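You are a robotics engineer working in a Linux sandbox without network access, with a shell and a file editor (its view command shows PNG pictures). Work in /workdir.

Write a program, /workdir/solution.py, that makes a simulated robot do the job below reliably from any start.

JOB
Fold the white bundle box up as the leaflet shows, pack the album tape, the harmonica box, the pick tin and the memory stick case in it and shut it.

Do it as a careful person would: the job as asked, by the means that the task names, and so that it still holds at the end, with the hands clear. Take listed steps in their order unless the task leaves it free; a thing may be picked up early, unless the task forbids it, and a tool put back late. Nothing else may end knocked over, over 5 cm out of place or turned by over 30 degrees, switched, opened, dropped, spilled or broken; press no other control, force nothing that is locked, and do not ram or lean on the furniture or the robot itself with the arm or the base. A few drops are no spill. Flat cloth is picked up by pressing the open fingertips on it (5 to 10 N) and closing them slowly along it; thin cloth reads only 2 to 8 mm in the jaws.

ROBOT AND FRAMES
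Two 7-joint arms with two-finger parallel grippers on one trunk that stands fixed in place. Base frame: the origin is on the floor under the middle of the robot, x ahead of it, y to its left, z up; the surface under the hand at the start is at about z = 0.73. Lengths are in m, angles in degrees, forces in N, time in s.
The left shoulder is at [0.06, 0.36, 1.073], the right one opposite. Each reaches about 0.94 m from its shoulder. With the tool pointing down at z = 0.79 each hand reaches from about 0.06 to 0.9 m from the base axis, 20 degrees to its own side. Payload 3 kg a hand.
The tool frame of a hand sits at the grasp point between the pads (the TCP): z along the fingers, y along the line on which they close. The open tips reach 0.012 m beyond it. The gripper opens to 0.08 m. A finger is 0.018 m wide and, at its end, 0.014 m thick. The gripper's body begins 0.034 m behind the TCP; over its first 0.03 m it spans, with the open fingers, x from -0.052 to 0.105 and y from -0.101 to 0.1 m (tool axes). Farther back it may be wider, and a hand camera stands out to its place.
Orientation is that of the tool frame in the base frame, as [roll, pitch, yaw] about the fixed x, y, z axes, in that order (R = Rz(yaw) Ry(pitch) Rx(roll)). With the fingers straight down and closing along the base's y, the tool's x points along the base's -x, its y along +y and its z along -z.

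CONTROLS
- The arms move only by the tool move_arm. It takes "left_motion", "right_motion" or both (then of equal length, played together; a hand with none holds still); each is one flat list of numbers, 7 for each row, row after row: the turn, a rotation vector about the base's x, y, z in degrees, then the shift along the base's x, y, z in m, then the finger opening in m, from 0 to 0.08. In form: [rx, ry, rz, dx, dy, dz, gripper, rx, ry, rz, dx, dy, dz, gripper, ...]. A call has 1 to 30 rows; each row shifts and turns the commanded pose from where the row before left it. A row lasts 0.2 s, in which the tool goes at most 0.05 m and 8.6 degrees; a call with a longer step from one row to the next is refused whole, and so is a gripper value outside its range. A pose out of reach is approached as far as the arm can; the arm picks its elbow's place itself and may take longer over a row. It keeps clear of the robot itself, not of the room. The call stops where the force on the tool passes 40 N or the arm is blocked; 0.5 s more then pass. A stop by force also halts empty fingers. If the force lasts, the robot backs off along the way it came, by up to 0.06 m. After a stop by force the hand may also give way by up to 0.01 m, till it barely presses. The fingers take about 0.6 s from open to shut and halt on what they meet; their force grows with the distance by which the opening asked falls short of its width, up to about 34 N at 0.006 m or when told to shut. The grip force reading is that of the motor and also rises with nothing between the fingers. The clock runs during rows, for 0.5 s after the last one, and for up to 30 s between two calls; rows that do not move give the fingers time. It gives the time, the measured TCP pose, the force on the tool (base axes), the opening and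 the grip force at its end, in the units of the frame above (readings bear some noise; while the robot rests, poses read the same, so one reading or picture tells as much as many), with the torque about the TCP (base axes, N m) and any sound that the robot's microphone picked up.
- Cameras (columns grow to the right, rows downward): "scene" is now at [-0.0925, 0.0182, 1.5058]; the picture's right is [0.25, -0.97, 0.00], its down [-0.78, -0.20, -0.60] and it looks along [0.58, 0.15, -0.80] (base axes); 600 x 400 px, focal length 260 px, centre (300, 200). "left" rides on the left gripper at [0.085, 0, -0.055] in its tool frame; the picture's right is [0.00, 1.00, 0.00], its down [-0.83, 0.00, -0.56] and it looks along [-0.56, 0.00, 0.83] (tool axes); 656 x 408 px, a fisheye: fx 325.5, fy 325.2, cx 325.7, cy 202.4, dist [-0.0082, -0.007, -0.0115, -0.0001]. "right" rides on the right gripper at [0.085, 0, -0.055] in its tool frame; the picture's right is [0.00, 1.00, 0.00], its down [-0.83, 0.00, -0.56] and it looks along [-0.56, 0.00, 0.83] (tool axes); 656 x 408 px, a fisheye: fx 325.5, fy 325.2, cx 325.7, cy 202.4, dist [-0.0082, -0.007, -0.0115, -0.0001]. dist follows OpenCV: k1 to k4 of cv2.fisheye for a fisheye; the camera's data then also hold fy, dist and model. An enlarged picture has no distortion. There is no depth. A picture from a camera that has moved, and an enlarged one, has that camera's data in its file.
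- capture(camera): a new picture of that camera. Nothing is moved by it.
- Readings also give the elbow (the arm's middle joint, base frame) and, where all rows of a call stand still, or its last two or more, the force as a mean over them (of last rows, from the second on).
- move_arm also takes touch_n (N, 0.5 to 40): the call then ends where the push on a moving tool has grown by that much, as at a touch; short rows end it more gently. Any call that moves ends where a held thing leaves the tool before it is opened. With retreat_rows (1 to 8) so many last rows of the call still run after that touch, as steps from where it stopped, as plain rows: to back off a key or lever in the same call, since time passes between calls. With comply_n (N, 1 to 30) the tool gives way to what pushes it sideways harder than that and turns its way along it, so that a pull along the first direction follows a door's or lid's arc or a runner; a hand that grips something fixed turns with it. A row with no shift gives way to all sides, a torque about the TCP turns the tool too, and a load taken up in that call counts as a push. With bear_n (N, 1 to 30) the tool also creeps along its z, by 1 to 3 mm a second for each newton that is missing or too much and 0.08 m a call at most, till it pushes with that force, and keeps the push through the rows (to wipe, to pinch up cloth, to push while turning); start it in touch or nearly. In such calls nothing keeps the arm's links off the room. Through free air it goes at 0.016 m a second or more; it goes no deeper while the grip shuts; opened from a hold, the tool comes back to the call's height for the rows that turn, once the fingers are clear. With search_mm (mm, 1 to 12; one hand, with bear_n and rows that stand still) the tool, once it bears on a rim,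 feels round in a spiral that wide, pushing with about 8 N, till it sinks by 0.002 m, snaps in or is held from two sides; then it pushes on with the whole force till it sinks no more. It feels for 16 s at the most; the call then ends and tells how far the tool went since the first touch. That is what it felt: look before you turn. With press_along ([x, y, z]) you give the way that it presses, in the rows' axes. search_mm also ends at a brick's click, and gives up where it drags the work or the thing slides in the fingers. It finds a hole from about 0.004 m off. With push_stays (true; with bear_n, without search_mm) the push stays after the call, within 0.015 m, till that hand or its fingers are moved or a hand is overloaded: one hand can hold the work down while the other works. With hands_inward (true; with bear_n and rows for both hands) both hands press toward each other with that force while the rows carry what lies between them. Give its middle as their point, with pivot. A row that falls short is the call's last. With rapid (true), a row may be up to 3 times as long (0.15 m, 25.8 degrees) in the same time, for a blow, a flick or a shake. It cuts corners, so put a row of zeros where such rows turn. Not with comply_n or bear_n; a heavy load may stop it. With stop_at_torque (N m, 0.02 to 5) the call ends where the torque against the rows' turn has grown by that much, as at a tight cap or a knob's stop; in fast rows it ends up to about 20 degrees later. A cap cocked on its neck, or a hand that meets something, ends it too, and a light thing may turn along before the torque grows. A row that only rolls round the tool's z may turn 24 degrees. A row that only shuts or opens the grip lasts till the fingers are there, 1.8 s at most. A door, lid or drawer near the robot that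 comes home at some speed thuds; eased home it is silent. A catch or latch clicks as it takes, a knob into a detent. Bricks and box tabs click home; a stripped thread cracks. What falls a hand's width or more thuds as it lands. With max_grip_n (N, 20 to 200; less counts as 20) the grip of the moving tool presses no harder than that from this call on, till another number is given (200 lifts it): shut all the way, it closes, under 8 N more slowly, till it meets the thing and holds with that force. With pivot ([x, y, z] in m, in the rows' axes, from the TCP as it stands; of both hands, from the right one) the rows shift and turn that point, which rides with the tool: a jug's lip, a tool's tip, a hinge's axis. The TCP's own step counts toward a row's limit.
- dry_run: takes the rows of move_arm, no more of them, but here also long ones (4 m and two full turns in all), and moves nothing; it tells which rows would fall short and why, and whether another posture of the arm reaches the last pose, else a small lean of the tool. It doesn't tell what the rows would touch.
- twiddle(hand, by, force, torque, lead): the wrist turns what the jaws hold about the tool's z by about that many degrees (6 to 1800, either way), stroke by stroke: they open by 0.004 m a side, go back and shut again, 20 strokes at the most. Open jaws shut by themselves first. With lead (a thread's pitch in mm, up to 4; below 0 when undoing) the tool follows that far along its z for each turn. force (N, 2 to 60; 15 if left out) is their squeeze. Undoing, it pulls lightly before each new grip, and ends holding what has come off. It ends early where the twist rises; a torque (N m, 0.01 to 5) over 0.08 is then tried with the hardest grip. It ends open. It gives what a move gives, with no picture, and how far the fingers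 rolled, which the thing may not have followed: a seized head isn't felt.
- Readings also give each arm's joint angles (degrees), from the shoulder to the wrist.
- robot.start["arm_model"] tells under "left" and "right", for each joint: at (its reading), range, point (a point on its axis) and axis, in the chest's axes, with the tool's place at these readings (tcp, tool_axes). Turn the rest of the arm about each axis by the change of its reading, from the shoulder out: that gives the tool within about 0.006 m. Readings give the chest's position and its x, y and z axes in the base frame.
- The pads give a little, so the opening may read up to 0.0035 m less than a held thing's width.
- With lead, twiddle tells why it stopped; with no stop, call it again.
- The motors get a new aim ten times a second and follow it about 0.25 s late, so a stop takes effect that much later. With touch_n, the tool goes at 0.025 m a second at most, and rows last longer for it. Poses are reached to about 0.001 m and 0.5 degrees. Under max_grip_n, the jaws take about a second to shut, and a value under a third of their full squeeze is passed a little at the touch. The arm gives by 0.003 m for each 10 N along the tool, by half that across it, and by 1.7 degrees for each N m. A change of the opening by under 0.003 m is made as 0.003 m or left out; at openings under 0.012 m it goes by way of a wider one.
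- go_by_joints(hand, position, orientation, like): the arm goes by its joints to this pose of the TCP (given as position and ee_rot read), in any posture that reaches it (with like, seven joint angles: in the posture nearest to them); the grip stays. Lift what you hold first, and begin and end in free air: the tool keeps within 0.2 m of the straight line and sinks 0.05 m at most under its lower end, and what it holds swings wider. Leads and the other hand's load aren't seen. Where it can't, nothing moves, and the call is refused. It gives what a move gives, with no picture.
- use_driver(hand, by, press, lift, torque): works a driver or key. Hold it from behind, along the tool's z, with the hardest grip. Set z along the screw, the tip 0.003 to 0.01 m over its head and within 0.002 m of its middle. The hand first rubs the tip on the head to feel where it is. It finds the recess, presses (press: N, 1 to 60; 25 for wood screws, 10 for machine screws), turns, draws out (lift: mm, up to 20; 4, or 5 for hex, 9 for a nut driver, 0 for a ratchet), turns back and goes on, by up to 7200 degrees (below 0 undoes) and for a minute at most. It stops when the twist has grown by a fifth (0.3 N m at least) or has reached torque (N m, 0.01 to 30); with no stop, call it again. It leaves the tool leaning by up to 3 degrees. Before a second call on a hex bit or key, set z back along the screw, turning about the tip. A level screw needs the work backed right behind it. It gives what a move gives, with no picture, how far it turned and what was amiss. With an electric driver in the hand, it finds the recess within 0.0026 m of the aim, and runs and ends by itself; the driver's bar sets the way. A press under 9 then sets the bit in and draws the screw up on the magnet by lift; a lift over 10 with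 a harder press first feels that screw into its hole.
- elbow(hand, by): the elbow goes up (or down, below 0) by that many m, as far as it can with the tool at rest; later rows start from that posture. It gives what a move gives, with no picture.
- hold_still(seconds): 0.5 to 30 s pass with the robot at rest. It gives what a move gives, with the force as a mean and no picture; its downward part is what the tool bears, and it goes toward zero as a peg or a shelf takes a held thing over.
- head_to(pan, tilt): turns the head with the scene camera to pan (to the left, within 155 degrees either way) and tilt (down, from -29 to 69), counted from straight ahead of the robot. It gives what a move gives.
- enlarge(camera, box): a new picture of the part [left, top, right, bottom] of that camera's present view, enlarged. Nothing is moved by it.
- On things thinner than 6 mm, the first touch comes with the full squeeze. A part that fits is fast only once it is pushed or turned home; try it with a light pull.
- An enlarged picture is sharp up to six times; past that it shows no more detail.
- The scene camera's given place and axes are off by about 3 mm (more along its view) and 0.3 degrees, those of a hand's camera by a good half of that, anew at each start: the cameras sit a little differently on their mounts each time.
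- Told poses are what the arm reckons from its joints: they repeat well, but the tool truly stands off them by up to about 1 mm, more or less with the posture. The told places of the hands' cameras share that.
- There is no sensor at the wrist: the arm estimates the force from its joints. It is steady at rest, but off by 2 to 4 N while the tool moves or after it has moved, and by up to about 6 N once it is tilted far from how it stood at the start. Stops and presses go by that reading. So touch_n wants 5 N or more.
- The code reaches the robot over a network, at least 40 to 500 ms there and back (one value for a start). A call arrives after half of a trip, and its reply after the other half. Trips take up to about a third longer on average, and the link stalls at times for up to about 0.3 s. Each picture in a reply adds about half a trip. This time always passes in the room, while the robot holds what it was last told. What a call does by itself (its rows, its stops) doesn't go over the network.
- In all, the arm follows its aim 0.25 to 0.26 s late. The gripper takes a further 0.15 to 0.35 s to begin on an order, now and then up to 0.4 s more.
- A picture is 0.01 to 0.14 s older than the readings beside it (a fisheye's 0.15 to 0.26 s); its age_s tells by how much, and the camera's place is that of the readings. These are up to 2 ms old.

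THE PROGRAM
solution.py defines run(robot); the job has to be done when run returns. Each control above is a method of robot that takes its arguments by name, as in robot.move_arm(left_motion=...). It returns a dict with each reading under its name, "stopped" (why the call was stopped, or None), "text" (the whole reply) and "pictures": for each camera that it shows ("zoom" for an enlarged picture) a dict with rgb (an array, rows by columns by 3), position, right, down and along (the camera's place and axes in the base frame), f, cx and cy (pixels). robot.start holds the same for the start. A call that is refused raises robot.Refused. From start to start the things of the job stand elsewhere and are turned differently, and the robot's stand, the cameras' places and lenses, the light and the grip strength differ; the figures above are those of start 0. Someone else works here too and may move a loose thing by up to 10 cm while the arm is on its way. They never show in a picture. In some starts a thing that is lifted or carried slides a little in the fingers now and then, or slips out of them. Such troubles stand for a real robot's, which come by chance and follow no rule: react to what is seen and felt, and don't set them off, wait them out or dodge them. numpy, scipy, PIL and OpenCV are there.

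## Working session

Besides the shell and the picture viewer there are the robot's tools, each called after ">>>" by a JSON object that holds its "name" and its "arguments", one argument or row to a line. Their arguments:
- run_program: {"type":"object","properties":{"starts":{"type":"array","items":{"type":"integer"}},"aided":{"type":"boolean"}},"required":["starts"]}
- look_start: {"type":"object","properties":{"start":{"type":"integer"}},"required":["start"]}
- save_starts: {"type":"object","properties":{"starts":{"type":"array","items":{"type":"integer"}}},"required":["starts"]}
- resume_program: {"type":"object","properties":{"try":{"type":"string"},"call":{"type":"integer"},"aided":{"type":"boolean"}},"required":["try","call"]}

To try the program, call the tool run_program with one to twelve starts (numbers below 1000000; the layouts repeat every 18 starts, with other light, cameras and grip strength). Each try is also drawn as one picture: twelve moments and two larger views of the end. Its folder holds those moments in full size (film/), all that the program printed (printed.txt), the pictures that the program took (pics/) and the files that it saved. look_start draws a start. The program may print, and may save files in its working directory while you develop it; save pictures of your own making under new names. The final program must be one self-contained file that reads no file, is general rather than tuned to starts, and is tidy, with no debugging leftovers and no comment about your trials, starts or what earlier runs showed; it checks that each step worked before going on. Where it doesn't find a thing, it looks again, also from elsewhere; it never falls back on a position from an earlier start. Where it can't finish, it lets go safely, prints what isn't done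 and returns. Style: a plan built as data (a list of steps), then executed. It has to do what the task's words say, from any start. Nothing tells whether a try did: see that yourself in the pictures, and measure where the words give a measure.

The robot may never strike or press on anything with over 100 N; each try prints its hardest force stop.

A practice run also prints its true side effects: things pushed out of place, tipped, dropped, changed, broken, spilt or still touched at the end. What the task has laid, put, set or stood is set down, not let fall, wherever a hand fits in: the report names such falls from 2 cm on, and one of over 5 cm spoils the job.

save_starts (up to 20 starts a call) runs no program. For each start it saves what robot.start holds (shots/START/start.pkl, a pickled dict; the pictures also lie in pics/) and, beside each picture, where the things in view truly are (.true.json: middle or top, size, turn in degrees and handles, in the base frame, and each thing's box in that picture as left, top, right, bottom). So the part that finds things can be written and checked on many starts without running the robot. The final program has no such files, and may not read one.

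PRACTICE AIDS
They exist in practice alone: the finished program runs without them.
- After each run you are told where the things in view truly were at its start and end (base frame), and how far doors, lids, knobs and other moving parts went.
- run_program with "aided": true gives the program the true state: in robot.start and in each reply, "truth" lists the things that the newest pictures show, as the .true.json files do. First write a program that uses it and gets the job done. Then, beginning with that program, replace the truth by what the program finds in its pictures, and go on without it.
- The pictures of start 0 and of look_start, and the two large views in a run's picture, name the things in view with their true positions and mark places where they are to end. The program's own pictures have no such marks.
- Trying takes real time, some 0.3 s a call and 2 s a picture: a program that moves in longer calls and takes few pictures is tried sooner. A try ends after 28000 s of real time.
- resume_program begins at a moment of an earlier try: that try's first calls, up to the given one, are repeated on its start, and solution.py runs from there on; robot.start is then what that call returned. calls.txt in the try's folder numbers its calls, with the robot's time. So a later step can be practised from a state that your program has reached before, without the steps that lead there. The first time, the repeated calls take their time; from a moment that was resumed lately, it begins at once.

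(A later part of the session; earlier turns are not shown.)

```bash
cd /workdir; cat dev/xbase.py; cat dev/mk.sh
```

```text
import numpy as np, pickle, time
from scipy.spatial.transform import Rotation as Rot, Slerp
np.set_printoptions(precision=1,suppress=True,linewidth=200)
DOWN=Rot.from_euler('xyz',[180,0,180],degrees=True)
def rot(ax,a): return Rot.from_euler(ax,a,degrees=True)
LOG=[]
class Bot:
    """poses in the box frame, mm, z=0 at the table"""
    def __init__(s,robot):
        s.robot=robot; s.r=robot.start; s.T={}; s.note(s.r)
        s.g={h:s.r[h+'_opening']*1000 for h in ('left','right')}
        s.O=np.array([0,0,730.]); s.B=rot('z',0)
        s.cmd={h:s.world(h) for h in s.g}
    def note(s,r):
        if 'left_position' in r: s.r=r; LOG.append({k:r[k] for k in r if k.startswith(('left_','right_')) or k=='t'})
        for t in r.get('truth') or []: s.T[t['name'].replace('white bundle box ','')]=t
        s.last=[t['name'].replace('white bundle box ','') for t in r.get('truth') or []]
        return r
    def frame(s):
        b=s.T['white bundle box']; s.O=np.array([b['centre'][0]*1000,b['centre'][1]*1000,730.]); s.B=rot('z',b['yaw'])
    def world(s,h): return np.array(s.r[h+'_position'])*1000,Rot.from_euler('xyz',s.r[h+'_ee_rot'],degrees=True)
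    def pose(s,h):
        p,R=s.world(h); return s.B.inv().apply(p-s.O),s.B.inv()*R
    def aim(s,h):
        p,R=s.cmd[h]; return s.B.inv().apply(p-s.O),s.B.inv()*R
    def sync(s,*hs):
        for h in hs: s.cmd[h]=s.world(h)
    def force(s,h): return s.B.inv().apply(s.r[h+'_force'])
    def show(s,tag,hs=('left','right')):
        print(tag,'t',s.r['t'],*[f"{h[0]} p{s.pose(h)[0]} f{s.force(h)} g{s.r[h+'_opening']*1000:.1f}" for h in hs],(s.r['stopped'] or '')[:20],s.r.get('sound',''))
    def ang(s,tag='',look=True):
        if look: s.note(s.robot.capture(camera='scene'))
        b=s.T['white bundle box']
        print('  ANG',tag,b['centre'],b['yaw'],b['tilt'],{''.join(w[0] for w in n.split())+('d' if n=='lid' else ''):s.T[n]['now'] for n in s.last if 'now' in s.T[n] and abs(s.T[n]['now'])>0.4})
    def zoom(s,p=(0,0,20),half=200):
        c=s.robot.start['pictures'].get('scene') or s.robot.capture(camera='scene')['pictures']['scene']
        q=(s.O+s.B.apply(p))/1000-c['position']; z=q@c['along']
        x,y=c['cx']+c['f']*(q@c['right'])/z,c['cy']+c['f']*(q@c['down'])/z; w=c['f']*half/1000/z
        return s.note(s.robot.enlarge(camera='scene',box=[int(x-w),int(y-w*2/3),int(x+w),int(y+w*2/3)]))
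    def extra(s):
        return ' | '.join(l for l in s.r['text'].split('\n') if not l.startswith(('t:','left_','right_','chest','head pan','left joints allow','right joints allow')))[:400]
    def cap(s,h):
        return s.note(s.robot.capture(camera=h))
    def go(s,left=None,right=None,v=30,w=8,hold=0,soft=False,**kw):
        """each hand: list of (p,R,g) waypoints, same count for both"""
        P={h:([x] if isinstance(x,tuple) else list(x)) for h,x in (('left',left),('right',right)) if x is not None}
        cur={h:s.aim(h) for h in P}; rows={h:[] for h in P}
        for k in range(max(len(x) for x in P.values())):
            seg={};n=1
            for h in P:
                p,R,g=P[h][min(k,len(P[h])-1)]
                p=cur[h][0] if p is None else np.array(p,float); R=cur[h][1] if R is None else R; g=s.g[h] if g is None else g
                d=s.B.apply(p-cur[h][0]); rv=s.B.apply((R*cur[h][1].inv()).as_rotvec(degrees=True))
                n=max(n,int(np.ceil(np.linalg.norm(d)/v)),int(np.ceil(np.linalg.norm(rv)/w)))
                seg[h]=(rv,d,s.g[h],g); cur[h]=(p,R); n=max(n,int(np.ceil(abs(g-s.g[h])/22))); s.g[h]=g
            for h in P:
                rv,d,g0,g=seg[h]; m=max(1,min(n,int(abs(g-g0)/4))); rows[h]+=[list(rv/n)+list(d/n/1000)+[min(.08,max(0,(g0+(g-g0)*np.ceil((i+1)*m/n)/m)/1000))] for i in range(n)]
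        for h in P: rows[h]+=[[0]*6+[s.g[h]/1000]]*hold
        N=len(rows[h]); m=-(-N//30); 
        for c in np.array_split(np.arange(N),m):
            s.note(s.robot.move_arm(**{h+'_motion':[float(x) for i in c for x in rows[h][i]] for h in P},**kw))
            if s.r['stopped']:
                if 'touch_n' not in kw and not soft: print('STOP',s.r['stopped'][:90]); s.sync('left','right'); s.show('stop'); s.ang('stop'); raise SystemExit
                s.sync(*P); return s.r
        for h in P:
            s.cmd[h]=(s.O+s.B.apply(cur[h][0]),s.B*cur[h][1])
            e=np.linalg.norm(s.cmd[h][0]-s.world(h)[0])
            if e>18: print('SHORT',h,round(e,1),s.extra()); s.sync(h)
        return s.r
def down(cam,*leans):
    """fingers down, camera toward heading cam; each lean (heading, degrees) tips the wrist toward that heading"""
    R=rot('z',cam-180)*DOWN
    for d,a in leans: R=Rot.from_rotvec(a*np.array([-np.sin(np.radians(d)),np.cos(np.radians(d)),0]),degrees=True)*R
    return R
def tip(p,R,toward=None,g=0):
    """pose whose fingertip rim, on the side facing heading toward, is at p (height: lowest corner)"""
    half=np.array([9,13+g/2]); C=R.apply([[sx*half[0],sy*half[1],12.5] for sx in(-1,1) for sy in(-1,1)])
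    o=R.apply([0,0,12.5])
    if toward is not None:
        d=np.array([np.cos(np.radians(toward)),np.sin(np.radians(toward)),0]); o=o+d*((C-o)@d).max()
    o[2]=C[:,2].min()
    return (np.array(p,float)-o,R,g)
SH={'left side':'ls','right side':'rs','left front ear':'lfe','right front ear':'rfe','left back ear':'lbe','right back ear':'rbe','front wall':'fw','wall top':'wt','inner wall':'iw','back wall':'bw','lid':'lid','left lid wing':'lw','right lid wing':'rw','lid flap':'flap'}
def state(b,tag='',cams=('scene',)):
    seen=set()
    for c in cams: b.cap(c); seen|=set(b.last)
    x=b.T['white bundle box']; p=b.B.inv().apply(np.array(x['centre'])*1000-b.O)
    print('   ',tag,'box',p if 'white bundle box' in seen else '?',x['yaw'],x['tilt'],' '.join(f"{SH[n]}={b.T[n]['now']:.0f}" for n in SH if n in seen and abs(b.T[n]['now'])>1.5))
def home(b,x,y): b.O=np.array([x,y,730.]); b.B=rot('z',0)
def drag(b,dx,dy):
    R=b.B.inv()*down(180,(90,15)); d=b.B.inv().apply([dx,dy,0])*1.1
    b.go(left=[((0,30,150),R,0),tip((0,30,12),R)]); b.go(left=[tip((0,30,-.7),R)],v=2,hold=1)
    b.go(left=[tip(d+(0,30,-.7),R)],v=5); b.show('dragged',('left',))
    b.go(left=[tip(d+(0,30,150),R)]); state(b,'drag',('scene','left')); b.frame()
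def pad(p,R,toward,g=80):
    """pose whose trailing finger's pad rim is at p (height: lowest corner), pushing toward that heading"""
    d=np.array([np.cos(np.radians(toward)),np.sin(np.radians(toward)),0]); s=-np.sign(R.apply([0,1,0])@d)
    o=R.apply([0,s*g/2,12.5]); o[2]=min(R.apply([sx*9,s*(g/2+w),12.5])[2] for sx in(-1,1) for w in(0,13))
    return (np.array(p,float)-o,R,g)
V=50
def far(c,z,t=3.5): return pad((157.5-c,V,z),down(270,(0,t)),180)
def near(c,z,t=4.5): return pad((-157.5+c,V,z),down(270,(180,t)),0,50)
def foot(c,z): return tip((108-c,V-10,z),down(180,(0,3)),180,50)
def carry(b,x,y):
    b.go(left=[far(0,150)],right=[((-170,-200,220),down(270),50),near(-8,150)])
    b.go(left=[far(-8,150),far(-8,10)],right=[near(-8,150),near(-8,10)])
    b.go(left=[far(-8,-1)],right=[near(-8,-1)],v=2,hold=1); b.show('down')
    b.go(left=[far(2,-1)],right=[near(2,-1)],v=2,hold=1); b.show('clamp')
    b.O[:2]=(x,y); y0=b.T['white bundle box']['yaw']; O0=np.array(b.T['white bundle box']['centre'])*1000
    L=[];Rr=[];b.B=rot('z',0)
    for k in np.linspace(0,1,9)[1:]:
        Q=rot('z',y0*(1-k)); o=np.r_[(O0-b.O)[:2]*(1-k),0]
        for W,(p,R,g) in((L,far(2,-1)),(Rr,near(2,-1))): W.append((o+Q.apply(p),Q*R,g))
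    b.go(left=L,right=Rr,v=6,hold=1); b.show('carried'); state(b,'',('left',))
def sd(a): return np.sin(np.radians(a))
def cd(a): return np.cos(np.radians(a))
def xf(s,u,z,t=4,g=80,v=15):
    """x face of hand on side s (+1 far, -1 near) at distance u from the middle"""
    return tip((s*u,v,z),down(180,(90-90*s,t)),90+90*s,g)
def both(b,pts,**kw):
    return b.go(left=[xf(1,*p) for p in pts],right=[xf(-1,*p) for p in pts],**kw)
CAM={1:270,-1:270}
def pf(s,u,z,t=3.5,g=80,v=V): return pad((s*u,v,z),down(CAM[s],(90-90*s,t)),90+90*s,g)
def arc(th,A,L=51,k=2.35):
    """commanded pad place for a side at th with force A along it"""
    P=5.2/k
    return (106.5+(L-A/k)*cd(th)-P*sd(th),(L-A/3.)*sd(th)+1.5*(1-cd(th))+P*cd(th)*min(1,th/13))
HAND={1:'left',-1:'right'}; OPEN={1:80,-1:50}
def crack(b,s):
    me,ot=HAND[s],HAND[-s]
    def go(pts,uo,**kw): b.go(**{me:[pf(s,u,z,3,OPEN[s]) for u,z in pts],ot:[pf(-s,u,-4,3,OPEN[-s]) for u in uo]},**kw)
    go([(160,-2)],[160],v=3); go([(152.5,-2)],[152.5],v=2,hold=1); b.show('clamp')
    N=(b.force('left')[0]-b.force('right')[0])/2; e=(N-11)/1.17
    go([(152.5+e,14),(147+e,14)],[152.5,149.5],v=2,hold=1); b.show('buckle'); state(b,'',(me,))
    for u,z in((145,17),(143,20),(141,23)):
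        go([(u+e,z)],[149.5],v=2,hold=1); b.show(f'{u},{z}'); state(b,'',(me,))
    go([(155,17),(166,8)],[155,162],v=4); state(b,'rel',(me,))
def crack(b,s):
    me,ot=HAND[s],HAND[-s]
    def go(u,z,uo=None,zo=0,**kw):
        W={me:[pf(s,u,z,3,OPEN[s])]}
        if uo: W[ot]=[pf(-s,uo,zo,1.5)]
        b.go(**W,**kw); return s*b.force(me)[0]
    go(165,4,165,4,v=5); go(163,-1.5,163,1,v=3); go(155,-1.5,155,1,v=2.5)
    u=149.5; N=go(u,-1.5,152,-7,v=2,hold=1); b.show('clamp'); c0=0; n0=15
    for z,n in((9,19),(15,20),(21,20),(26,19)):
        c=51-np.sqrt(51**2-(z+1)**2); u+=c0-c-(n-N)/1.8; c0=c
        N=go(u,z,v=2,hold=1); b.show(f'{u:.1f},{z}'); state(b,'',(me,))
    go(155,17,v=4); go(165,8,165,4,v=4); state(b,'rel',(me,))
def sweep(th,N,d=9):
    if th<=95: return (106.5+51*cd(th)+1.5*sd(th)-N/2.1,1.5+51*sd(th)-1.5*cd(th)-d)
    return (106.5+42*cd(th)+(1.5-N/2.3)*sd(th),1.5+42*sd(th)-(1.5-N/2.8)*cd(th))
def press(b,h,u,v,R,P,g=80,up=90):
    b.go(**{h:[tip((u,v,up),R,None,g),tip((u,v,10),R,None,g)]}); b.go(**{h:[tip((u,v,3-P/3.),R,None,g)]},v=3,hold=1)
def earpose(s,e,ph,R,r=36,z=24,off=0):
    d=np.array([-s*sd(ph),e*cd(ph)]); n=np.array([-s*cd(ph),-e*sd(ph)])
    p=np.array([s*108,e*83.3])+r*d-(1.5+off)*n
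    return tip((*p,z),R,np.degrees(np.arctan2(n[1],n[0])))
def ear(b,h,s,e,top,hold=0):
    R=down(180,(90*e,8)); a=earpose(s,e,0,R,off=22)
    b.go(**{h:[(a[0]+(0,0,60),R,0),a]})
    b.go(**{h:[earpose(s,e,ph,R) for ph in np.r_[np.arange(0,top-8,15),top]]},v=10,hold=hold); b.show('ear',(h,)); state(b,'',(h,))
    a=earpose(s,e,top,R,off=0)
    b.go(**{h:[earpose(s,e,top-25,R,z=35),earpose(s,e,top-55,R,z=50),earpose(s,e,top-70,R,z=65),earpose(s,e,top-70,R,z=85)]},v=20); state(b,'rel',(h,))

CAM[1]=90
def jaws(s,e,ui,uo,v,z,lean=12):
    R=down(180-90*e,(90*e,lean)); p,R,g=tip((s*(ui+uo)/2,e*v,z),R,-90*e,uo-ui); return p,R,g
def ear(b,h,s,e,last=84,hold=5):
    J=lambda *a: jaws(s,e,*a)
    b.go(**{h:[J(144,144,113,85),J(144,144,113,42)]})
    b.go(**{h:[J(128,128,113,24),J(85,128,103,22),J(70,128,85,22),J(70,114,52,22),J(last,110,45,22)]},v=10,hold=hold); b.show('ear',(h,)); state(b,'',(h,))
    b.go(**{h:[J(66,126,55,22),J(64,126,95,22),J(64,126,105,85)]},v=20); state(b,'rel',(h,))
M={'left': {'at': [3.72, -2.23, 1.04, 133.48, 0.03, 48.74, 4.73], 'range': [[-164.0, 164.0], [-99.0, 99.0], [-164.0, 164.0], [6.0, 174.0], [-164.0, 164.0], [-33.0, 179.0], [-209.0, 119.0]], 'point': [[0.06, 0.36, 0.0], [0.06, 0.36, 0.0], [0.0477, 0.3608, 0.3158], [0.1299, 0.354, 0.319], [0.4718, 0.3256, 0.1278], [0.4718, 0.3256, 0.1278], [0.5595, 0.3184, 0.0208]], 'axis': [[0.0, 0.0, -1.0], [0.0648, 0.9979, 0.0], [0.0388, -0.0025, -0.9992], [0.0829, 0.9966, 0.0007], [-0.7493, 0.0619, 0.6593], [0.0826, 0.9966, 0.0003], [-0.0003, -0.0003, 1.0]], 'tcp': [0.5596, 0.3184, -0.0792], 'tool_axes': [[-1.0, 0.0001, -0.0003], [0.0001, 1.0, 0.0003], [0.0003, 0.0003, -1.0]]}, 'right': {'at': [16.31, -1.57, 7.95, 133.2, 0.38, 48.35, 24.12], 'range': [[-164.0, 164.0], [-99.0, 99.0], [-164.0, 164.0], [6.0, 174.0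], [-164.0, 164.0], [-33.0, 179.0], [-209.0, 119.0]], 'point': [[0.06, -0.36, 0.0], [0.06, -0.36, 0.0], [0.0517, -0.3624, 0.3159], [0.1269, -0.3285, 0.3181], [0.4388, -0.1888, 0.1246], [0.4388, -0.1888, 0.1246], [0.5191, -0.1528, 0.0176]], 'axis': [[0.0, 0.0, 1.0], [-0.2809, 0.9598, 0.0], [-0.0263, -0.0077, 0.9996], [-0.4109, 0.9117, -0.0038], [0.6823, 0.3048, -0.6645], [-0.4068, 0.9135, 0.0012], [-0.0003, 0.0012, -1.0]], 'tcp': [0.5191, -0.1527, -0.0824], 'tool_axes': [[-1.0, 0.002, 0.0003], [0.002, 1.0, 0.0012], [-0.0003, 0.0012, -1.0]]}}
CH=np.array([0,0,1073.1])
def rod(a,t):
    K=np.array([[0,-a[2],a[1]],[a[2],0,-a[0]],[-a[1],a[0],0]]); return np.eye(3)+np.sin(t)*K+(1-np.cos(t))*K@K
PT={h:np.array(M[h]['point'])*1000+CH for h in M}; AX={h:np.array(M[h]['axis'])/np.linalg.norm(M[h]['axis'],axis=1)[:,None] for h in M}
def fk(h,q):
    R=np.eye(3); t=np.zeros(3); P=[];A=[]
    for i in range(7):
        P.append(R@PT[h][i]+t); A.append(R@AX[h][i])
        Q=rod(AX[h][i],np.radians(q[i]-M[h]['at'][i])); t=t+R@(PT[h][i]-Q@PT[h][i]); R=R@Q
    return np.array(P),np.array(A),R@(np.array(M[h]['tcp'])*1000+CH)+t,R@np.array(M[h]['tool_axes']).T
def swivel(h,q):
    P,A,p,R=fk(h,q); w=P[5]-P[0]; w/=np.linalg.norm(w); e=P[3]-P[0]; e-=w*(e@w); up=np.array([0,0,1.])-w*w[2]; up/=np.linalg.norm(up)
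    return np.degrees(np.arctan2(e@np.cross(up,w),e@up))   # + = elbow to the left
def ik(h,p,R,q0,sw=None,it=60):
    """nearest solution (least-norm steps); with sw the swivel is held"""
    q=np.array(q0,float); lo,hi=np.array(M[h]['range']).T
    for _ in range(it):
        P,A,t,Q=fk(h,q); e=np.r_[p-t,200*Rot.from_matrix(R@Q.T).as_rotvec()]
        J=np.vstack([np.cross(A,t-P).T,200*A.T])
        if sw is not None:
            s=swivel(h,q); J=np.vstack([J,[200*(swivel(h,q+np.eye(7)[i]*.01)-s)/.01 for i in range(7)]]); e=np.r_[e,200*np.radians(sw-s)]
        n=np.linalg.norm(e)
        if n<.05: break
        q=np.clip(q+np.degrees(J.T@np.linalg.solve(J@J.T+30*np.eye(len(e)),e*min(1,60/n))),lo,hi)
    return q,n

def byj(b,h,pose,sw):
    p=b.O+b.B.apply(pose[0]); R=b.B*pose[1]; a=np.degrees(np.arctan2(p[1]-PT[h][0][1],p[0]-PT[h][0][0])); C=[]
    for j in(0,-120,80):
        q,n=ik(h,p,R.as_matrix(),[a,20,0,125,0,40,j],sw); C.append((n>1,-np.minimum(q-np.array(M[h]['range'])[:,0],np.array(M[h]['range'])[:,1]-q).min(),list(map(float,q))))
    q=min(C)[2]
    b.note(b.robot.go_by_joints(hand=h,position=list(map(float,p/1000)),orientation=list(map(float,R.as_euler('xyz',degrees=True))),like=q)); b.sync(h); print(h,np.array(q),b.r[h+'_joint angles'])
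def jaws(s,e,ui,uo,v,z,inward=0,lean=12):
    R=down(180-90*e,(90*e,lean),(90+90*s,inward)); p,R,g=tip((s*(ui+uo)/2,e*v,z),R,-90*e,uo-ui); return p,R,g
def ear(b,h,s,e,last=84,hold=5):
    J=lambda *a: jaws(s,e,*a)
    b.go(**{h:[J(146,146,113,85,15),J(146,146,113,40,15)]})
    b.go(**{h:[J(128,128,113,26,10),J(85,128,103,22),J(70,128,85,22),J(70,114,52,22),J(last,110,45,22)]},v=10,w=4,hold=hold); b.show('ear',(h,)); state(b,'',(h,))
    b.go(**{h:[J(66,126,55,22),J(64,126,95,22),J(64,126,105,85)]},v=20); state(b,'rel',(h,))
def press(b,h,u,v,R,P,g=80,up=90):
    b.go(**{h:[tip((u,v,up),R,None,g),tip((u,v,10),R,None,g)]}); z=3-P/3.; b.go(**{h:[tip((u,v,z),R,None,g)]},v=3,hold=1)
    e=P-b.force(h)[2]
    if abs(e)>3: b.go(**{h:[tip((u,v,z-e/2.6),R,None,g)]},v=3,hold=1)
def earp(s,e,ph,z=17,off=0,r=44,lean=12):
    k=np.clip((ph-70)/40,0,1); out=np.interp(ph,[60,120],[5,-5]); g=np.interp(ph,[60,120],[36,14])
    R=down(180-90*e,(90*e,lean),(90-90*s,out))
    u=108-r*sd(ph)+(1.5+off)*cd(ph)-13*k; v=83.3+r*cd(ph)+(1.5+off)*sd(ph)
    y=np.sign(R.apply([0,1,0])[0])*s; x=-1
    o=R.apply([x*9,y*g/2,12.5]); o[2]=R.apply([0,y*(g/2+6),12.5])[2]
    return (np.array([s*u,e*v,z])-o,R,g)
def ear(b,h,s,e,top=145,hold=5):
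    E=lambda *a,**k: earp(s,e,*a,**k)
    b.go(**{h:[E(0,85,17),E(0,17,17)]})
    b.go(**{h:[E(ph) for ph in (0,20,40)]},v=7); b.show('ear',(h,)); state(b,'',(h,))
    b.go(**{h:[E(ph) for ph in (60,80,100,120,top)]},v=8,hold=hold); b.show('ear',(h,)); state(b,'',(h,))
    b.go(**{h:[E(120),E(100),E(80),E(75,30,6),E(75,85,12)]},v=20); state(b,'rel',(h,))
def fp(v,z,t=3,g=45,u=0): return pad((u,-v,z),down(180,(270,t)),90,g)
def assume(b,h,pose): b.cmd[h]=(b.O+b.B.apply(pose[0]),b.B*pose[1]); b.g[h]=pose[2]
def lead(v,z,g,t,corner=13,u=0):
    """leading finger of the right hand; corner 13: its outer corner, 0: its pad corner"""
    R=down(180,(270,t)); return (np.array([u,v,z])-R.apply([0,g/2+corner,12.5]),R,g)
def palm(u,z,roll=0,g=10,v=89,lean=12):
    """middle of the underside of the left hand's body at (u,v,z); roll>0: far end low"""
    R=down(90,(90,lean),(0,roll)); return (np.array([u,v,z],float)-R.apply([0,0,-34]),R,g)
HL=down(90,(90,12)); HR=down(270,(270,12))
def trail(v,z,g,t,u=0):
    R=down(180,(270,t)); return (np.array([u,v,z])-R.apply([0,-g/2,12.5]),R,g)
def ear(b,h,s,e,top=160,hold=2):
    E=lambda *a,**k: earp(s,e,*a,**k)
    b.go(**{h:[E(0,85,17),E(0,17,17)]})
    b.go(**{h:[E(ph) for ph in (0,20,40,60,80,100,120,140,top)]},v=9,hold=hold); b.show('ear',(h,)); state(b,'',(h,))
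    b.go(**{h:[E(140),E(115),E(90),E(80,30,6),E(80,85,12)]},v=25); state(b,'rel',(h,))
def palm_on(b):
    b.go(left=[palm(20,110,5),palm(20,72,5)])
    b.go(left=[palm(20,67,5),palm(10,62,5),palm(0,56,5),palm(-1,52,5)],v=4,hold=1); b.show('far'); state(b,'',('scene',))
    T=lambda u,z,g=0: tip((u,-45,z),HR,0,g)
    b.go(right=[tip((0,-50,8),HR,None,80),tip((0,-45,85),HR,None,60),T(-138,85),T(-138,38)])
    b.go(right=[T(-108,42)],v=7); b.show('near')
    b.go(left=[palm(-1,50,2.5),palm(-1,43,0,30)],right=[T(-108,42),T(-120,42)],v=3,w=1.5,hold=1); b.show('level'); state(b,'',('scene','right'))
    b.go(right=[T(-125,90)])
import re
def go(s,left=None,right=None,v=30,w=8,hold=0,soft=False,carrying=False,**kw):
    P={h:([x] if isinstance(x,tuple) else list(x)) for h,x in (('left',left),('right',right)) if x is not None}
    cur={h:(*s.aim(h),s.g[h]) for h in s.g}; T=[]
    for k in range(max(len(x) for x in P.values())):
        nxt=dict(cur); n=1
        for h in P:
            p,R,g=P[h][min(k,len(P[h])-1)]
            nxt[h]=(cur[h][0] if p is None else np.array(p,float),cur[h][1] if R is None else R,cur[h][2] if g is None else g)
            n=max(n,int(np.ceil(np.linalg.norm(nxt[h][0]-cur[h][0])/v)),int(np.ceil(np.degrees((nxt[h][1]*cur[h][1].inv()).magnitude())/w)),int(np.ceil(abs(nxt[h][2]-cur[h][2])/22)))
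        for i in range(1,n+1):
            row={}
            for h in cur:
                (p0,R0,g0),(p1,R1,g1)=cur[h],nxt[h]; m=max(1,min(n,int(abs(g1-g0)/4)))
                row[h]=(p0+(p1-p0)*i/n,Rot.from_rotvec((R1*R0.inv()).as_rotvec()*i/n)*R0,g0+(g1-g0)*np.ceil(i*m/n)/m)
            T.append(row)
        cur=nxt
    T+=[cur]*hold; hs=list(P); tries=0
    while T:
        n=-(-len(T)//(-(-len(T)//30))); M={}
        for h in hs:
            p0,R0=s.aim(h); M[h+'_motion']=[]
            for row in T[:n]:
                p,R,g=row[h]; M[h+'_motion']+=[float(x) for x in(*s.B.apply((R*R0.inv()).as_rotvec(degrees=True)),*s.B.apply(p-p0)/1000,min(.08,max(0,g/1000)))]; p0,R0=p,R
        s.note(s.robot.move_arm(**M,**kw)); why=s.r['stopped']
        if not why:
            for h in hs: s.cmd[h]=(s.O+s.B.apply(T[n-1][h][0]),s.B*T[n-1][h][1]); s.g[h]=T[n-1][h][2]
            T=T[n:]; continue
        k=min(n,int((re.search(r'row (\d+)',why) or [0,n])[1]))-1
        for h in hs: s.g[h]=T[k][h][2]
        s.sync('left','right')
        if 'left the tool' in why and not carrying and tries<8:
            print('  (left the tool, row',k,')'); tries+=1; hs=['left','right']; T=T[max(0,k-1):]; continue
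        if 'touch_n' not in kw and not soft: print('STOP',why[:90]); s.show('stop'); s.ang('stop'); raise SystemExit
        return s.r
    for h in P:
        e=np.linalg.norm(s.cmd[h][0]-s.world(h)[0])
        if e>18: print('SHORT',h,round(e,1),s.extra()); s.sync(h)
    return s.r
Bot.go=go
def crack(b,s,H=106.5,L=51,v=50,k=1,xface=False):
    me,ot=HAND[s],HAND[-s]; E=H+L
    P=(lambda s,u,z,t,g: xf(s,u,z,t,30,v)) if xface else (lambda s,u,z,t,g: pf(s,u,z,t,g,v))
    def go(u,z,uo=None,zo=0,**kw):
        W={me:[P(s,u,z,3,OPEN[s])]}
        if uo: W[ot]=[P(-s,uo,zo,1.5,80 if s<0 else 50)]
        b.go(**W,**kw); return s*b.force(me)[0]
    go(E+7.5,4,E+7.5,4,v=10); go(E+5.5,-1.5,E+5.5,1,v=3); go(E-2.5,-1.5,E-2.5,1,v=2.5)
    u=E-8; N=go(u,-1.5,E-5.5,-7,v=2,hold=1); b.show('clamp'); c0=0
    for z,n in((9,19),(15,20),(21,20),(26,19)):
        z*=L/51; c=L-np.sqrt(L**2-(z+1)**2); u+=c0-c-(n*k-N)/1.8; c0=c
        N=go(u,z,v=2,hold=1); b.show(f'{u:.1f},{z:.1f}'); state(b,'',(me,))
    go(E-2.5,17*L/51,v=4); go(E+7.5,8,E+7.5,4,v=4); state(b,'rel',(me,))
def wsweep(th,N,H=102,L=42.5,d=9):
    if th<=95: return (H+L*cd(th)+1.5*sd(th)-N/2.1,max(1,1.5+L*sd(th)-1.5*cd(th)-d))
    r=L-8; return (H+r*cd(th)+(1.5-N/2.3)*sd(th),1.5+r*sd(th)-(1.5-N/2.8)*cd(th))
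def slide(b,x,y,yaw):
    W=lambda z,g: ((0,-83,z),down(180),g)
    b.go(right=[W(100,30),W(42,30)]); b.go(right=[W(42,0)],hold=3); b.show('grip')
    O0=b.O.copy(); y0=b.B.as_euler('xyz',degrees=True)[2]; b.O=np.array([x,y,730.]); b.B=rot('z',yaw); P=[]
    for k in np.linspace(0,1,5)[1:]:
        Q=rot('z',(y0-yaw)*(1-k)); p,R,g=W(42,0); P.append((b.B.inv().apply(O0-b.O)*(1-k)+Q.apply(p),Q*R,g))
    b.go(right=P,v=10,w=3,hold=1); b.go(right=[W(42,30)],hold=1); b.go(right=[W(110,30)]); state(b,'slid',('right','scene')); b.frame()
byj0=byj
def byj(b,h,pose,sw):
    try: byj0(b,h,pose,sw)
    except b.robot.Refused as e: print('byj refused'); b.go(**{h:[pose]}); print(b.r[h+'_joint angles'])
def crack(b,s,H=106.5,L=51,v=50,k=1,g=46,t=3.5):
    me,ot=HAND[s],HAND[-s]; E=H+L
    def go(u,z,uo=None,zo=0,**kw):
        W={me:[pf(s,u,z,t,g,v)]}
        if uo: W[ot]=[pf(-s,uo,zo,1.5,80,v)]
        b.go(**W,**kw); return s*b.force(me)[0]
    go(E+7.5,5,E+7.5,5,v=10); go(E+5.5,-1.5,E+5.5,1,v=3); go(E-2.5,-1.5,E-2.5,1,v=2.5)
    u=E-7; N=go(u,-1.5,E-5.5,-7,v=2,hold=1); b.show('clamp'); c0=0
    for z,n in((9,19),(15,20),(21,20),(26,19)):
        z*=L/51; c=L-np.sqrt(L**2-(z+1)**2); u+=c0-c-np.clip((n*k-N)/1.8,-3,3); c0=c
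        N=go(u,z,v=2,hold=1); b.show(f'{u:.1f},{z:.1f}'); state(b,'',(me,))
    go(E-2.5,17*L/51,v=4); go(E+7.5,8,E+7.5,5,v=4); state(b,'rel',(me,))
def bite(b,h,head,cam,E,L,lat,g=42,t=4,lag=7.5,top=36):
    out=np.array([cd(head),sd(head),0]); R=down(cam,(head,t))
    P=lambda r,z: pad(out*r+np.array(lat)+(0,0,z),R,head+180,g)
    b.go(**{h:[P(E+13,25),P(E+13,4)]}); b.go(**{h:[P(E+12,-1.5),P(E-lag,-1.5)]},v=3,hold=1)
    d=b.pose(h)[0]-P(0,0)[0]; r=d@out; b.show(f'edge {r:.1f} z {d[2]:.1f}')
    H=r-L
    b.go(**{h:[P(H+L-lag,-1)]+[P(H+(L-lag)*cd(a)-2*sd(a),1+(L-lag*.7)*sd(a)+1.5*cd(a)) for a in np.linspace(0,top,5)[1:]]},v=2.5,hold=1); b.show('bit'); state(b,'',(h,))
    b.go(**{h:[P(H+L+2,L*.35),P(H+L+12,L*.35)]},v=6); state(b,'rel',(h,))
def bite_pair(b,H,L,v,P=22,uh=68):
    for s in(1,-1):
        me,ot=HAND[s],HAND[-s]; R=down(CAM[-s],(90+90*s,-1))
        Hd=lambda z: (np.array([-s*uh,v,z])+R.apply([0,0,-12.5])-np.array([s*40,0,0]),R,80)
        b.go(**{ot:[Hd(30),Hd(10)],me:[pf(s,H+L+13,25,4,42,v)]}); b.go(**{ot:[Hd(3-P/2.4)]},v=4)
        bite(b,me,90-90*s,CAM[s],H+L,L,(0,v,0))
        b.go(**{ot:[Hd(30)]},v=12)
def hold_down(b,h,u,v,R,P,g=60,up=30,push=(0,0)):
    b.go(**{h:[tip((u,v,up),R,None,g),tip((u,v,9),R,None,g)]}); f0=b.force(h)[2]; z=3-P/2.6
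    b.go(**{h:[tip((u,v,z),R,None,g)]},v=4,hold=1); f=b.force(h)[2]-f0
    z-=np.clip((P-f)/2.2,-4,6); b.go(**{h:[tip((u+push[0],v+push[1],z),R,None,g)]},v=3); print('hold',h,round(f,1),b.force(h))
def bite(b,h,head,cam,E,L,lat,g=46,t=3.5,lag=10,top=36):
    out=np.array([cd(head),sd(head),0]); R=down(cam,(head,t))
    P=lambda r,z: pad(out*r+np.array(lat)+(0,0,z),R,head+180,g)
    b.go(**{h:[P(E+13,25),P(E+13,4)]}); b.go(**{h:[P(E+12,-2.5),P(E-lag,-2.5)]},v=3,hold=1)
    d=b.pose(h)[0]-P(0,0)[0]; r=d@out; b.show(f'edge {r:.1f} z {d[2]:.1f}')
    H=r-L; A=np.linspace(0,top,5)[1:]; K=(1,1,.9,.75)
    b.go(**{h:[P(H+L-lag,-1)]+[P(H+(L-lag*k)*cd(a)-2*sd(a),d[2]+(L-lag*k*.7)*sd(a)+1.5*cd(a)) for a,k in zip(A,K)]},v=3.5,hold=1); b.show('bit'); state(b,'',(h,))
    b.go(**{h:[P(H+L+2,L*.35),P(H+L+12,L*.35)]},v=6); state(b,'rel',(h,))
def bite_pair(b,H,L,v,P=25,uh=62,sides=(1,-1)):
    for s in sides:
        me,ot=HAND[s],HAND[-s]; R=down(90+90*s,(90+90*s,14))
        b.go(**{ot:[tip((-s*(uh+30),v-10,60),R,None,60)],me:[pf(s,H+L+13,50,3.5,46,v)]})
        hold_down(b,ot,-s*(uh-8),v-10,R,P,push=(s*5,0))
        bite(b,me,90-90*s,CAM[s],H+L,L,(0,v,0))
        b.go(**{ot:[tip((-s*(uh-8),v-10,8),R,None,60),tip((-s*(uh+30),v-10,60),R,None,60)]},v=15)
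def rim(s,g,d):
    return lambda R: None
def pc(s,u,z,t,g,v,d):
    """corner of the trailing pad of the hand on side s at (s*u,v,z)"""
    R=rot('z',0)*down(CAM[s]+d,(90-90*s,t)); y=np.sign(s*R.apply([0,1,0])[0]); x=-np.sign(s*R.apply([1,0,0])[0]) if d else 0
    o=R.apply([9*x,y*g/2,12.5]); o[2]=min(R.apply([sx*9,y*(g/2+w),12.5])[2] for sx in(-1,1) for w in(0,13))
    return (np.array([s*u,v,z])-o,R,g)
def crack(b,s,H=106.5,L=51,v=50,n=20,d=0,g=46,t=3.5):
    me,ot=HAND[s],HAND[-s]; E=H+L
    def go(u,z,uo=None,zo=0,**kw):
        W={me:[pc(s,u,z,t,g,v,d)]}
        if uo: W[ot]=[pc(-s,uo,zo,1.5,80,v,d)]
        b.go(**W,**kw); return s*b.force(me)[0]
    go(E+13,20,E+13,20); go(E+13,4,E+13,4,v=10); go(E+11,-2,E+11,-1,v=3); N=go(E-5,-2,E-5,-1,v=3,hold=1)
    a=s*(b.pose(me)[0]-pc(s,0,0,t,g,v,d)[0])[0]; c=-s*(b.pose(ot)[0]-pc(-s,0,0,1.5,80,v,d)[0])[0]; b.show(f'edges {a:.1f} {c:.1f}')
    u=a-9; N=go(u,-1.5,c-6,-8,v=2,hold=1); b.show('clamp'); c0=0
    for z in (9,15,21,26):
        z*=L/51; c=L-np.sqrt(L**2-(z+1)**2); u+=c0-c-np.clip((n-N)/1.8,-3,3); c0=c
        N=go(u,z,v=2,hold=1); b.show(f'{u:.1f},{z:.1f}'); state(b,'',(me,))
    go(E-2.5,17*L/51,v=4); go(E+13,12,E+13,8,v=4); state(b,'rel',(me,))
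def crack(b,s,H=106.5,L=51,v=50,n=20,d=0,g=46,t=3.5):
    me,ot=HAND[s],HAND[-s]; E=H+L
    def go(u,z,uo=None,zo=0,**kw):
        W={me:[pc(s,u,z,t,g,v,0)]}
        if uo: W[ot]=[pc(-s,uo,zo,1.5,80,v,d)]
        b.go(**W,**kw); return s*b.force(me)[0]
    go(E+13,20,E+13,20); go(E+13,4,E+13,4,v=10); go(E+11,-2,E+11,-1,v=3); N=go(E-4,-2,E-4,-1,v=3,hold=1)
    a=s*(b.pose(me)[0]-pc(s,0,0,t,g,v,0)[0])[0]; c=-s*(b.pose(ot)[0]-pc(-s,0,0,1.5,80,v,d)[0])[0]; b.show(f'edges {a:.1f} {c:.1f}')
    u=a-7; N=go(u,-2,c-5,-8,v=2,hold=1); b.show('clamp'); c0=0
    for z in (9,15,21,26):
        z*=L/51; c=L-np.sqrt(L**2-(z+1)**2); u+=c0-c-np.clip((n-N)/1.8,-3,3); c0=c
        N=go(u,z,v=2,hold=1); b.show(f'{u:.1f},{z:.1f}'); state(b,'',(me,))
    go(E-2.5,17*L/51,v=4); go(E+13,12,E+13,8,v=4); state(b,'rel',(me,))
def sidegrip(z=40,g=0,tilt=0,v=-25):
    Q=rot('x',tilt); o=np.array([0,-88,0]); return (o+Q.apply(np.array([-106.5,v,z])-o),Q*down(270,(270,12)),g)
def fl(v,z,lean,g,dep,u=-40):
    R=down(180,(90,lean)); return (np.array([u,v,z])-R.apply([0,g/2,12.5-dep]),R,g)
def xl(v,z,lean,dep,u=-20,g=20):
    R=down(90,(90,lean)); return (np.array([u,v,z])-R.apply([-9.5,0,12.5-dep]),R,g)
def fl(v,z,lean,g,dep,u=-30):
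    R=down(180,(90,lean)); return (np.array([u,v,z])-R.apply([0,g/2,12.5-dep]),R,g)
def ol(v,z,lean,dep=0,u=-30):
    """outer face of the closed left hand, on the side toward the front"""
    R=down(180,(90,lean)); return (np.array([u,v,z])-R.apply([0,-13-dep*.17,12.5-dep]),R,0)
def slide2(b,x,y,yaw):
    O0=b.O.copy(); y0=b.B.as_euler('xyz',degrees=True)[2]; b.O=np.array([x,y,730.]); b.B=rot('z',yaw); P=[]
    for k in np.linspace(0,1,5)[1:]:
        Q=rot('z',(y0-yaw)*(1-k)); p,R,g=sidegrip(40.5); P.append((b.B.inv().apply(O0-b.O)*(1-k)+Q.apply(p),Q*R,g))
    b.go(right=P,v=10,w=3,hold=1); state(b,'slid',('right',))
#!/bin/bash
cd /workdir; cat dev/xbase.py - > solution.py
cat >> solution.py <<'F'
run0=run
def run(robot):
    try: run0(robot)
    finally: pickle.dump(LOG,open('log.pkl','wb'))
F
```

>>> {"name": "resume_program", "arguments": {
  "try": "072_start13",
  "call": 275,
  "aided": true
}}

```text
start 13: the program ran to its end; ended at 441 s after 30 calls; force stops 0; side effects: none; picture: runs/073_start13/film.png
truly, at the start (base frame, m): white bundle box middle [0.508, 0.153, 0.731], turned 32.0 degrees; album tape middle [0.606, -0.227, 0.773], turned -92.0 degrees; white bundle box inside top [0.507, 0.154, 0.733], turned 32.0 degrees; harmonica box middle [0.516, -0.224, 0.751], turned -92.0 degrees; pick tin middle [0.432, -0.172, 0.748], turned -92.0 degrees; memory stick case middle [0.43, -0.267, 0.747], turned -92.0 degrees; white bundle box right side middle [0.621, 0.222, 0.731], turned to 0.0 degrees (shut 90.0, open 0.0); white bundle box right back ear middle [0.562, 0.317, 0.731], turned to 0.0 degrees (shut 90.0, open 0.0); box leaflet middle [0.804, 0.138, 0.863], turned -90.0 degrees; white bundle box right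 front ear middle [0.68, 0.127, 0.731], turned to -0.0 degrees (shut 90.0, open 0.0); white bundle box back wall middle [0.449, 0.249, 0.731], turned to -0.0 degrees (shut 90.0, open 0.0); white bundle box front wall middle [0.567, 0.057, 0.731], turned to -0.0 degrees (shut 90.0, open 0.0); white bundle box wall top middle [0.582, 0.033, 0.731], turned to -0.0 degrees (shut 90.0, open 0.0); white bundle box right lid wing middle [0.495, 0.406, 0.731], turned to 0.0 degrees (shut 90.0, open 0.0); bundle goods board middle [0.511, -0.224, 0.742], turned -92.0 degrees; white bundle box inner wall middle [0.597, 0.009, 0.731], turned to -0.0 degrees (shut 90.0, open 0.0)
truly, at the end (base frame, m): white bundle box middle [0.498, 0.009, 0.731], turned 5.0 degrees; album tape middle [0.606, -0.227, 0.773], turned -92.0 degrees; white bundle box inside top [0.498, 0.011, 0.733], turned 5.0 degrees; harmonica box middle [0.516, -0.224, 0.751], turned -92.0 degrees; pick tin middle [0.432, -0.172, 0.748], turned -92.0 degrees; memory stick case middle [0.43, -0.267, 0.747], turned -92.0 degrees; white bundle box lid flap middle [0.478, 0.243, 0.881], turned to 101.9 degrees (shut 90.0, open 0.0); bundle goods board middle [0.511, -0.224, 0.742], turned -92.0 degrees; white bundle box wall top middle [0.506, -0.074, 0.783], turned to 83.4 degrees (shut 90.0, open 0.0); white bundle box front wall middle [0.506, -0.077, 0.757], turned to 89.5 degrees (shut 90.0, open 0.0); white bundle box inner wall middle [0.505, -0.07, 0.758], turned to 95.7 degrees (shut 90.0, open 0.0); white bundle box lid middle [0.482, 0.198, 0.814], turned to 6.2 degrees (shut 90.0, open 0.0); white bundle box left lid wing middle [0.38, 0.179, 0.831], turned to 86.7 degrees (shut 90.0, open 0.0);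 white bundle box left front ear middle [0.429, -0.081, 0.757], turned to 89.6 degrees (shut 90.0, open 0.0); white bundle box right lid wing middle [0.584, 0.197, 0.831], turned to 92.1 degrees (shut 90.0, open 0.0); white bundle box right side middle [0.605, 0.018, 0.757], turned to 88.9 degrees (shut 90.0, open 0.0)
truly, parts that move: white bundle box right side turns from 90 (shut) to 0 (open) degrees: 0 at the start, 0 to 89.1 on the way, 88.9 at the end; white bundle box right back ear turns from 90 (shut) to 0 (open) degrees: 0 at the start, 0 to 90 on the way, 86.3 at the end; white bundle box right front ear turns from 90 (shut) to 0 (open) degrees: -0 at the start, -0 to -0 on the way, -0 at the end; white bundle box back wall turns from 90 (shut) to 0 (open) degrees: -0 at the start, -3.4 to 90.5 on the way, 34.9 at the end; white bundle box front wall turns from 90 (shut) to 0 (open) degrees: -0 at the start, -0 to 89.5 on the way, 89.5 at the end; white bundle box wall top turns from 90 (shut) to 0 (open) degrees: -0 at the start, -0 to 83.4 on the way, 83.4 at the end; white bundle box right lid wing turns from 90 (shut) to 0 (open) degrees: 0 at the start, 0 to 92.3 on the way, 92.1 at the end; white bundle box inner wall turns from 90 (shut) to 0 (open) degrees: -0 at the start, -0 to 95.7 on the way, 95.7 at the end
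tilt t 408.4 l p[-30.1 344.3  32.6] f[2.2 1.  1.7] g0.0 r p[-106.3  -33.1   51.2] f[-1.2 -1.3 -0.2] g2.5  
     box [-0.1 -1.  18. ] 5.0 11 ls=90 rs=89 lbe=86 rbe=86 fw=90 wt=83 iw=96 bw=-2 lw=87 rw=92 flap=102
down t 413.9 l p[-30.6 305.5  33.3] f[4.6 4.  1.1] g0.0 r p[-105.9  -24.7   40.4] f[-5.2 -5.3 16.5] g2.5  
     box [0. 0. 1.] 5.0 0 ls=90 rs=89 lbe=86 rbe=86 fw=90 wt=83 iw=96 bw=7 lid=6 lw=87 rw=92 flap=102
(20, 35, 50) t 417.8 l p[-30.1 233.7 149. ] f[ 3.4  3.6 -2.8] g0.0 r p[-105.3  -24.5   40.3] f[-4.6 -4.4 18.4] g2.5  
     box [ 1.  -0.1  2. ] 5.0 0 ls=90 rs=89 lbe=86 rbe=86 fw=90 wt=83 iw=96 bw=34 lid=20 lw=87 rw=92 flap=102
(65, 80) t 421.4 l p[-30.9 132.4 196.7] f[2.6 3.6 0.6] g0.0 r p[-105.2  -24.3   40. ] f[-3.3 -3.6 15.8] g2.5  
     box [ 1.  -0.1  1. ] 5.0 0 ls=90 rs=89 lbe=88 rbe=88 fw=90 wt=83 iw=96 bw=67 lid=20 lw=87 rw=92 flap=102
(90,) t 423.8 l p[-30.5  95.7 199.6] f[3.9 2.7 0.8] g0.0 r p[-105.2  -24.2   39.9] f[-1.6 -4.  13. ] g2.5  
     box [ 1.  -0.1  1. ] 5.0 0 ls=90 rs=89 lbe=89 rbe=89 fw=90 wt=83 iw=96 bw=79 lid=18 lw=87 rw=92 flap=102
(100,) t 426.2 l p[-30.5  57.9 196.6] f[2.5 4.4 0.4] g0.0 r p[-105.1  -24.1   39.9] f[-3.3 -2.9 17.6] g2.5  
     box [ 1.  -0.1  1. ] 5.0 0 ls=90 rs=89 lbe=90 rbe=90 fw=90 wt=83 iw=96 bw=90 lid=18 lw=87 rw=92 flap=102
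    rel box [1.1 0.9 1. ] 5.0 0 ls=90 lfe=90 lbe=86 fw=90 wt=83 iw=96 bw=37 lid=7 lw=87 flap=102
```

```bash
cd /workdir; ls runs/073_start13/pics | tail -n 20; cat dev/sheet.py; tail -n 12 runs/073_start13/calls.txt
```

```text
353_right.json
353_right.png
354_scene.json
354_scene.png
355_zoom.json
355_zoom.png
357_left.json
357_left.png
358_right.json
358_right.png
360_scene.json
360_scene.png
361_zoom.json
361_zoom.png
363_right.json
363_right.png
364_scene.json
364_scene.png
365_zoom.json
365_zoom.png
import sys,glob
from PIL import Image,ImageDraw
# usage: sheet.py run cols [pattern] [scale] [first] [last]
run=sorted(glob.glob(f'/workdir/runs/*{sys.argv[1]}_*'))[-1] if sys.argv[1]!='last' else sorted(glob.glob('/workdir/runs/*'))[-1]
cols=int(sys.argv[2]); pat=sys.argv[3] if len(sys.argv)>3 else 'zoom'; sc=float(sys.argv[4]) if len(sys.argv)>4 else 1
fs=[f for f in sorted(glob.glob(run+'/pics/*.png')) if any(p in f.split('/')[-1] for p in pat.split(',')) and '/000_' not in f]
if len(sys.argv)>5: fs=fs[int(sys.argv[5]):int(sys.argv[6]) if len(sys.argv)>6 else None]
if not fs: Image.new("RGB",(20,20)).save("/tmp/a.png"); sys.exit("no pictures")
w,h=int(600*sc),int(400*sc)
W=Image.new('RGB',(w*cols,h*(-(-len(fs)//cols))))
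for i,f in enumerate(fs):
    im=Image.open(f).convert('RGB').resize((w,h),Image.LANCZOS); ImageDraw.Draw(im).text((3,3),f.split('/')[-1][:-4],fill=(255,255,0)); W.paste(im,((i%cols)*w,(i//cols)*h))
W.save('/tmp/a.png'); print(run,len(fs))
294 427.1 s capture
295 427.5 s enlarge
296 433.7 s move_arm
297 433.9 s capture
298 434.3 s capture
299 436.2 s move_arm
300 436.4 s capture
301 436.7 s enlarge
302 440.0 s move_arm
303 440.2 s capture
304 440.5 s capture
305 440.9 s enlarge
```

View /workdir/runs/073_start13/film.png

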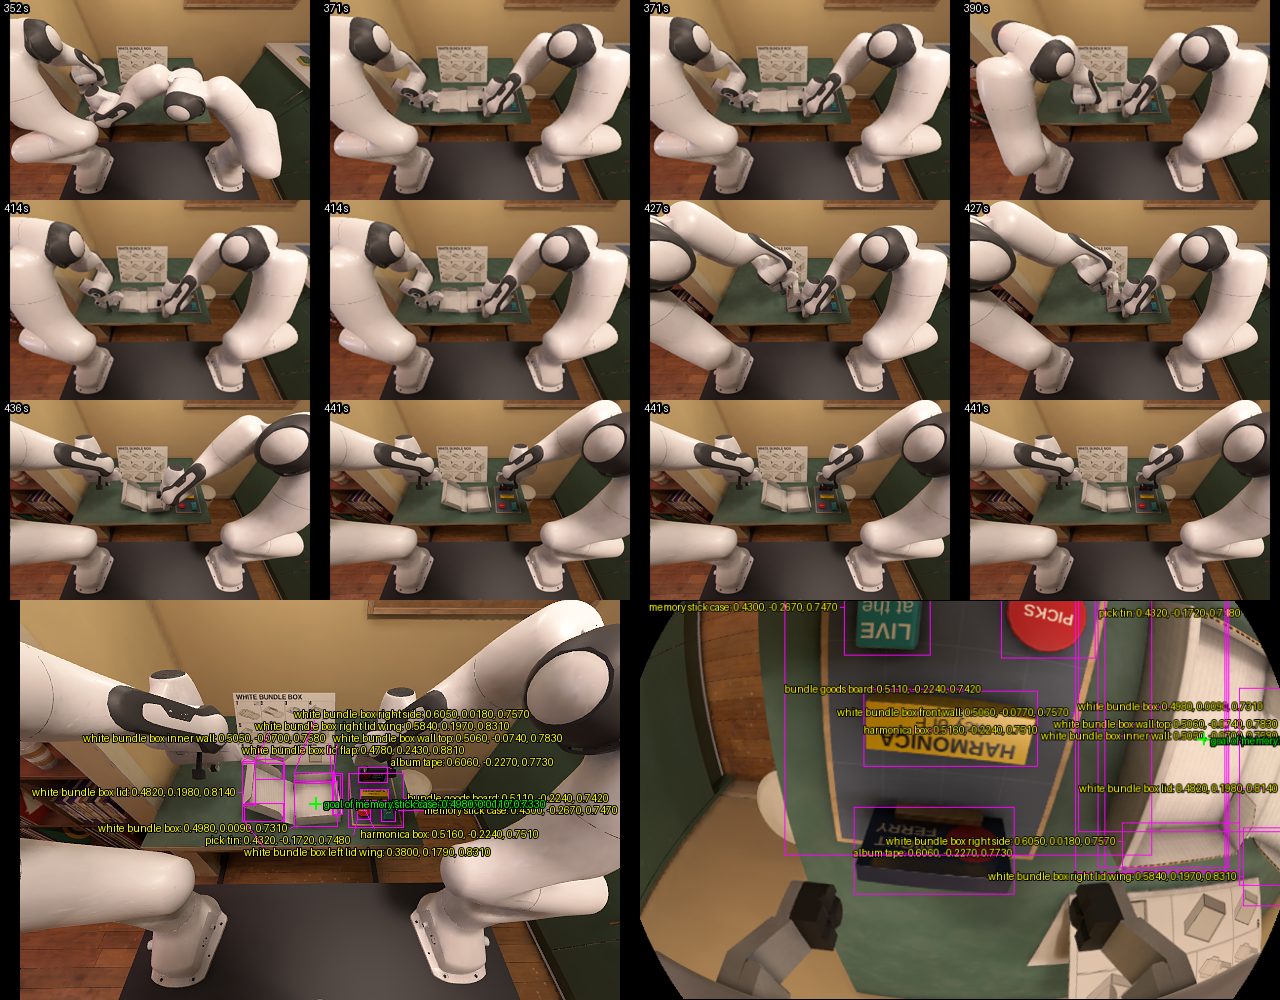

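```bash
cd /workdir; python3 dev/sheet.py 073 2 355_,361_,363_,365_ 1.1
```

```text
/workdir/runs/073_start13 4
```

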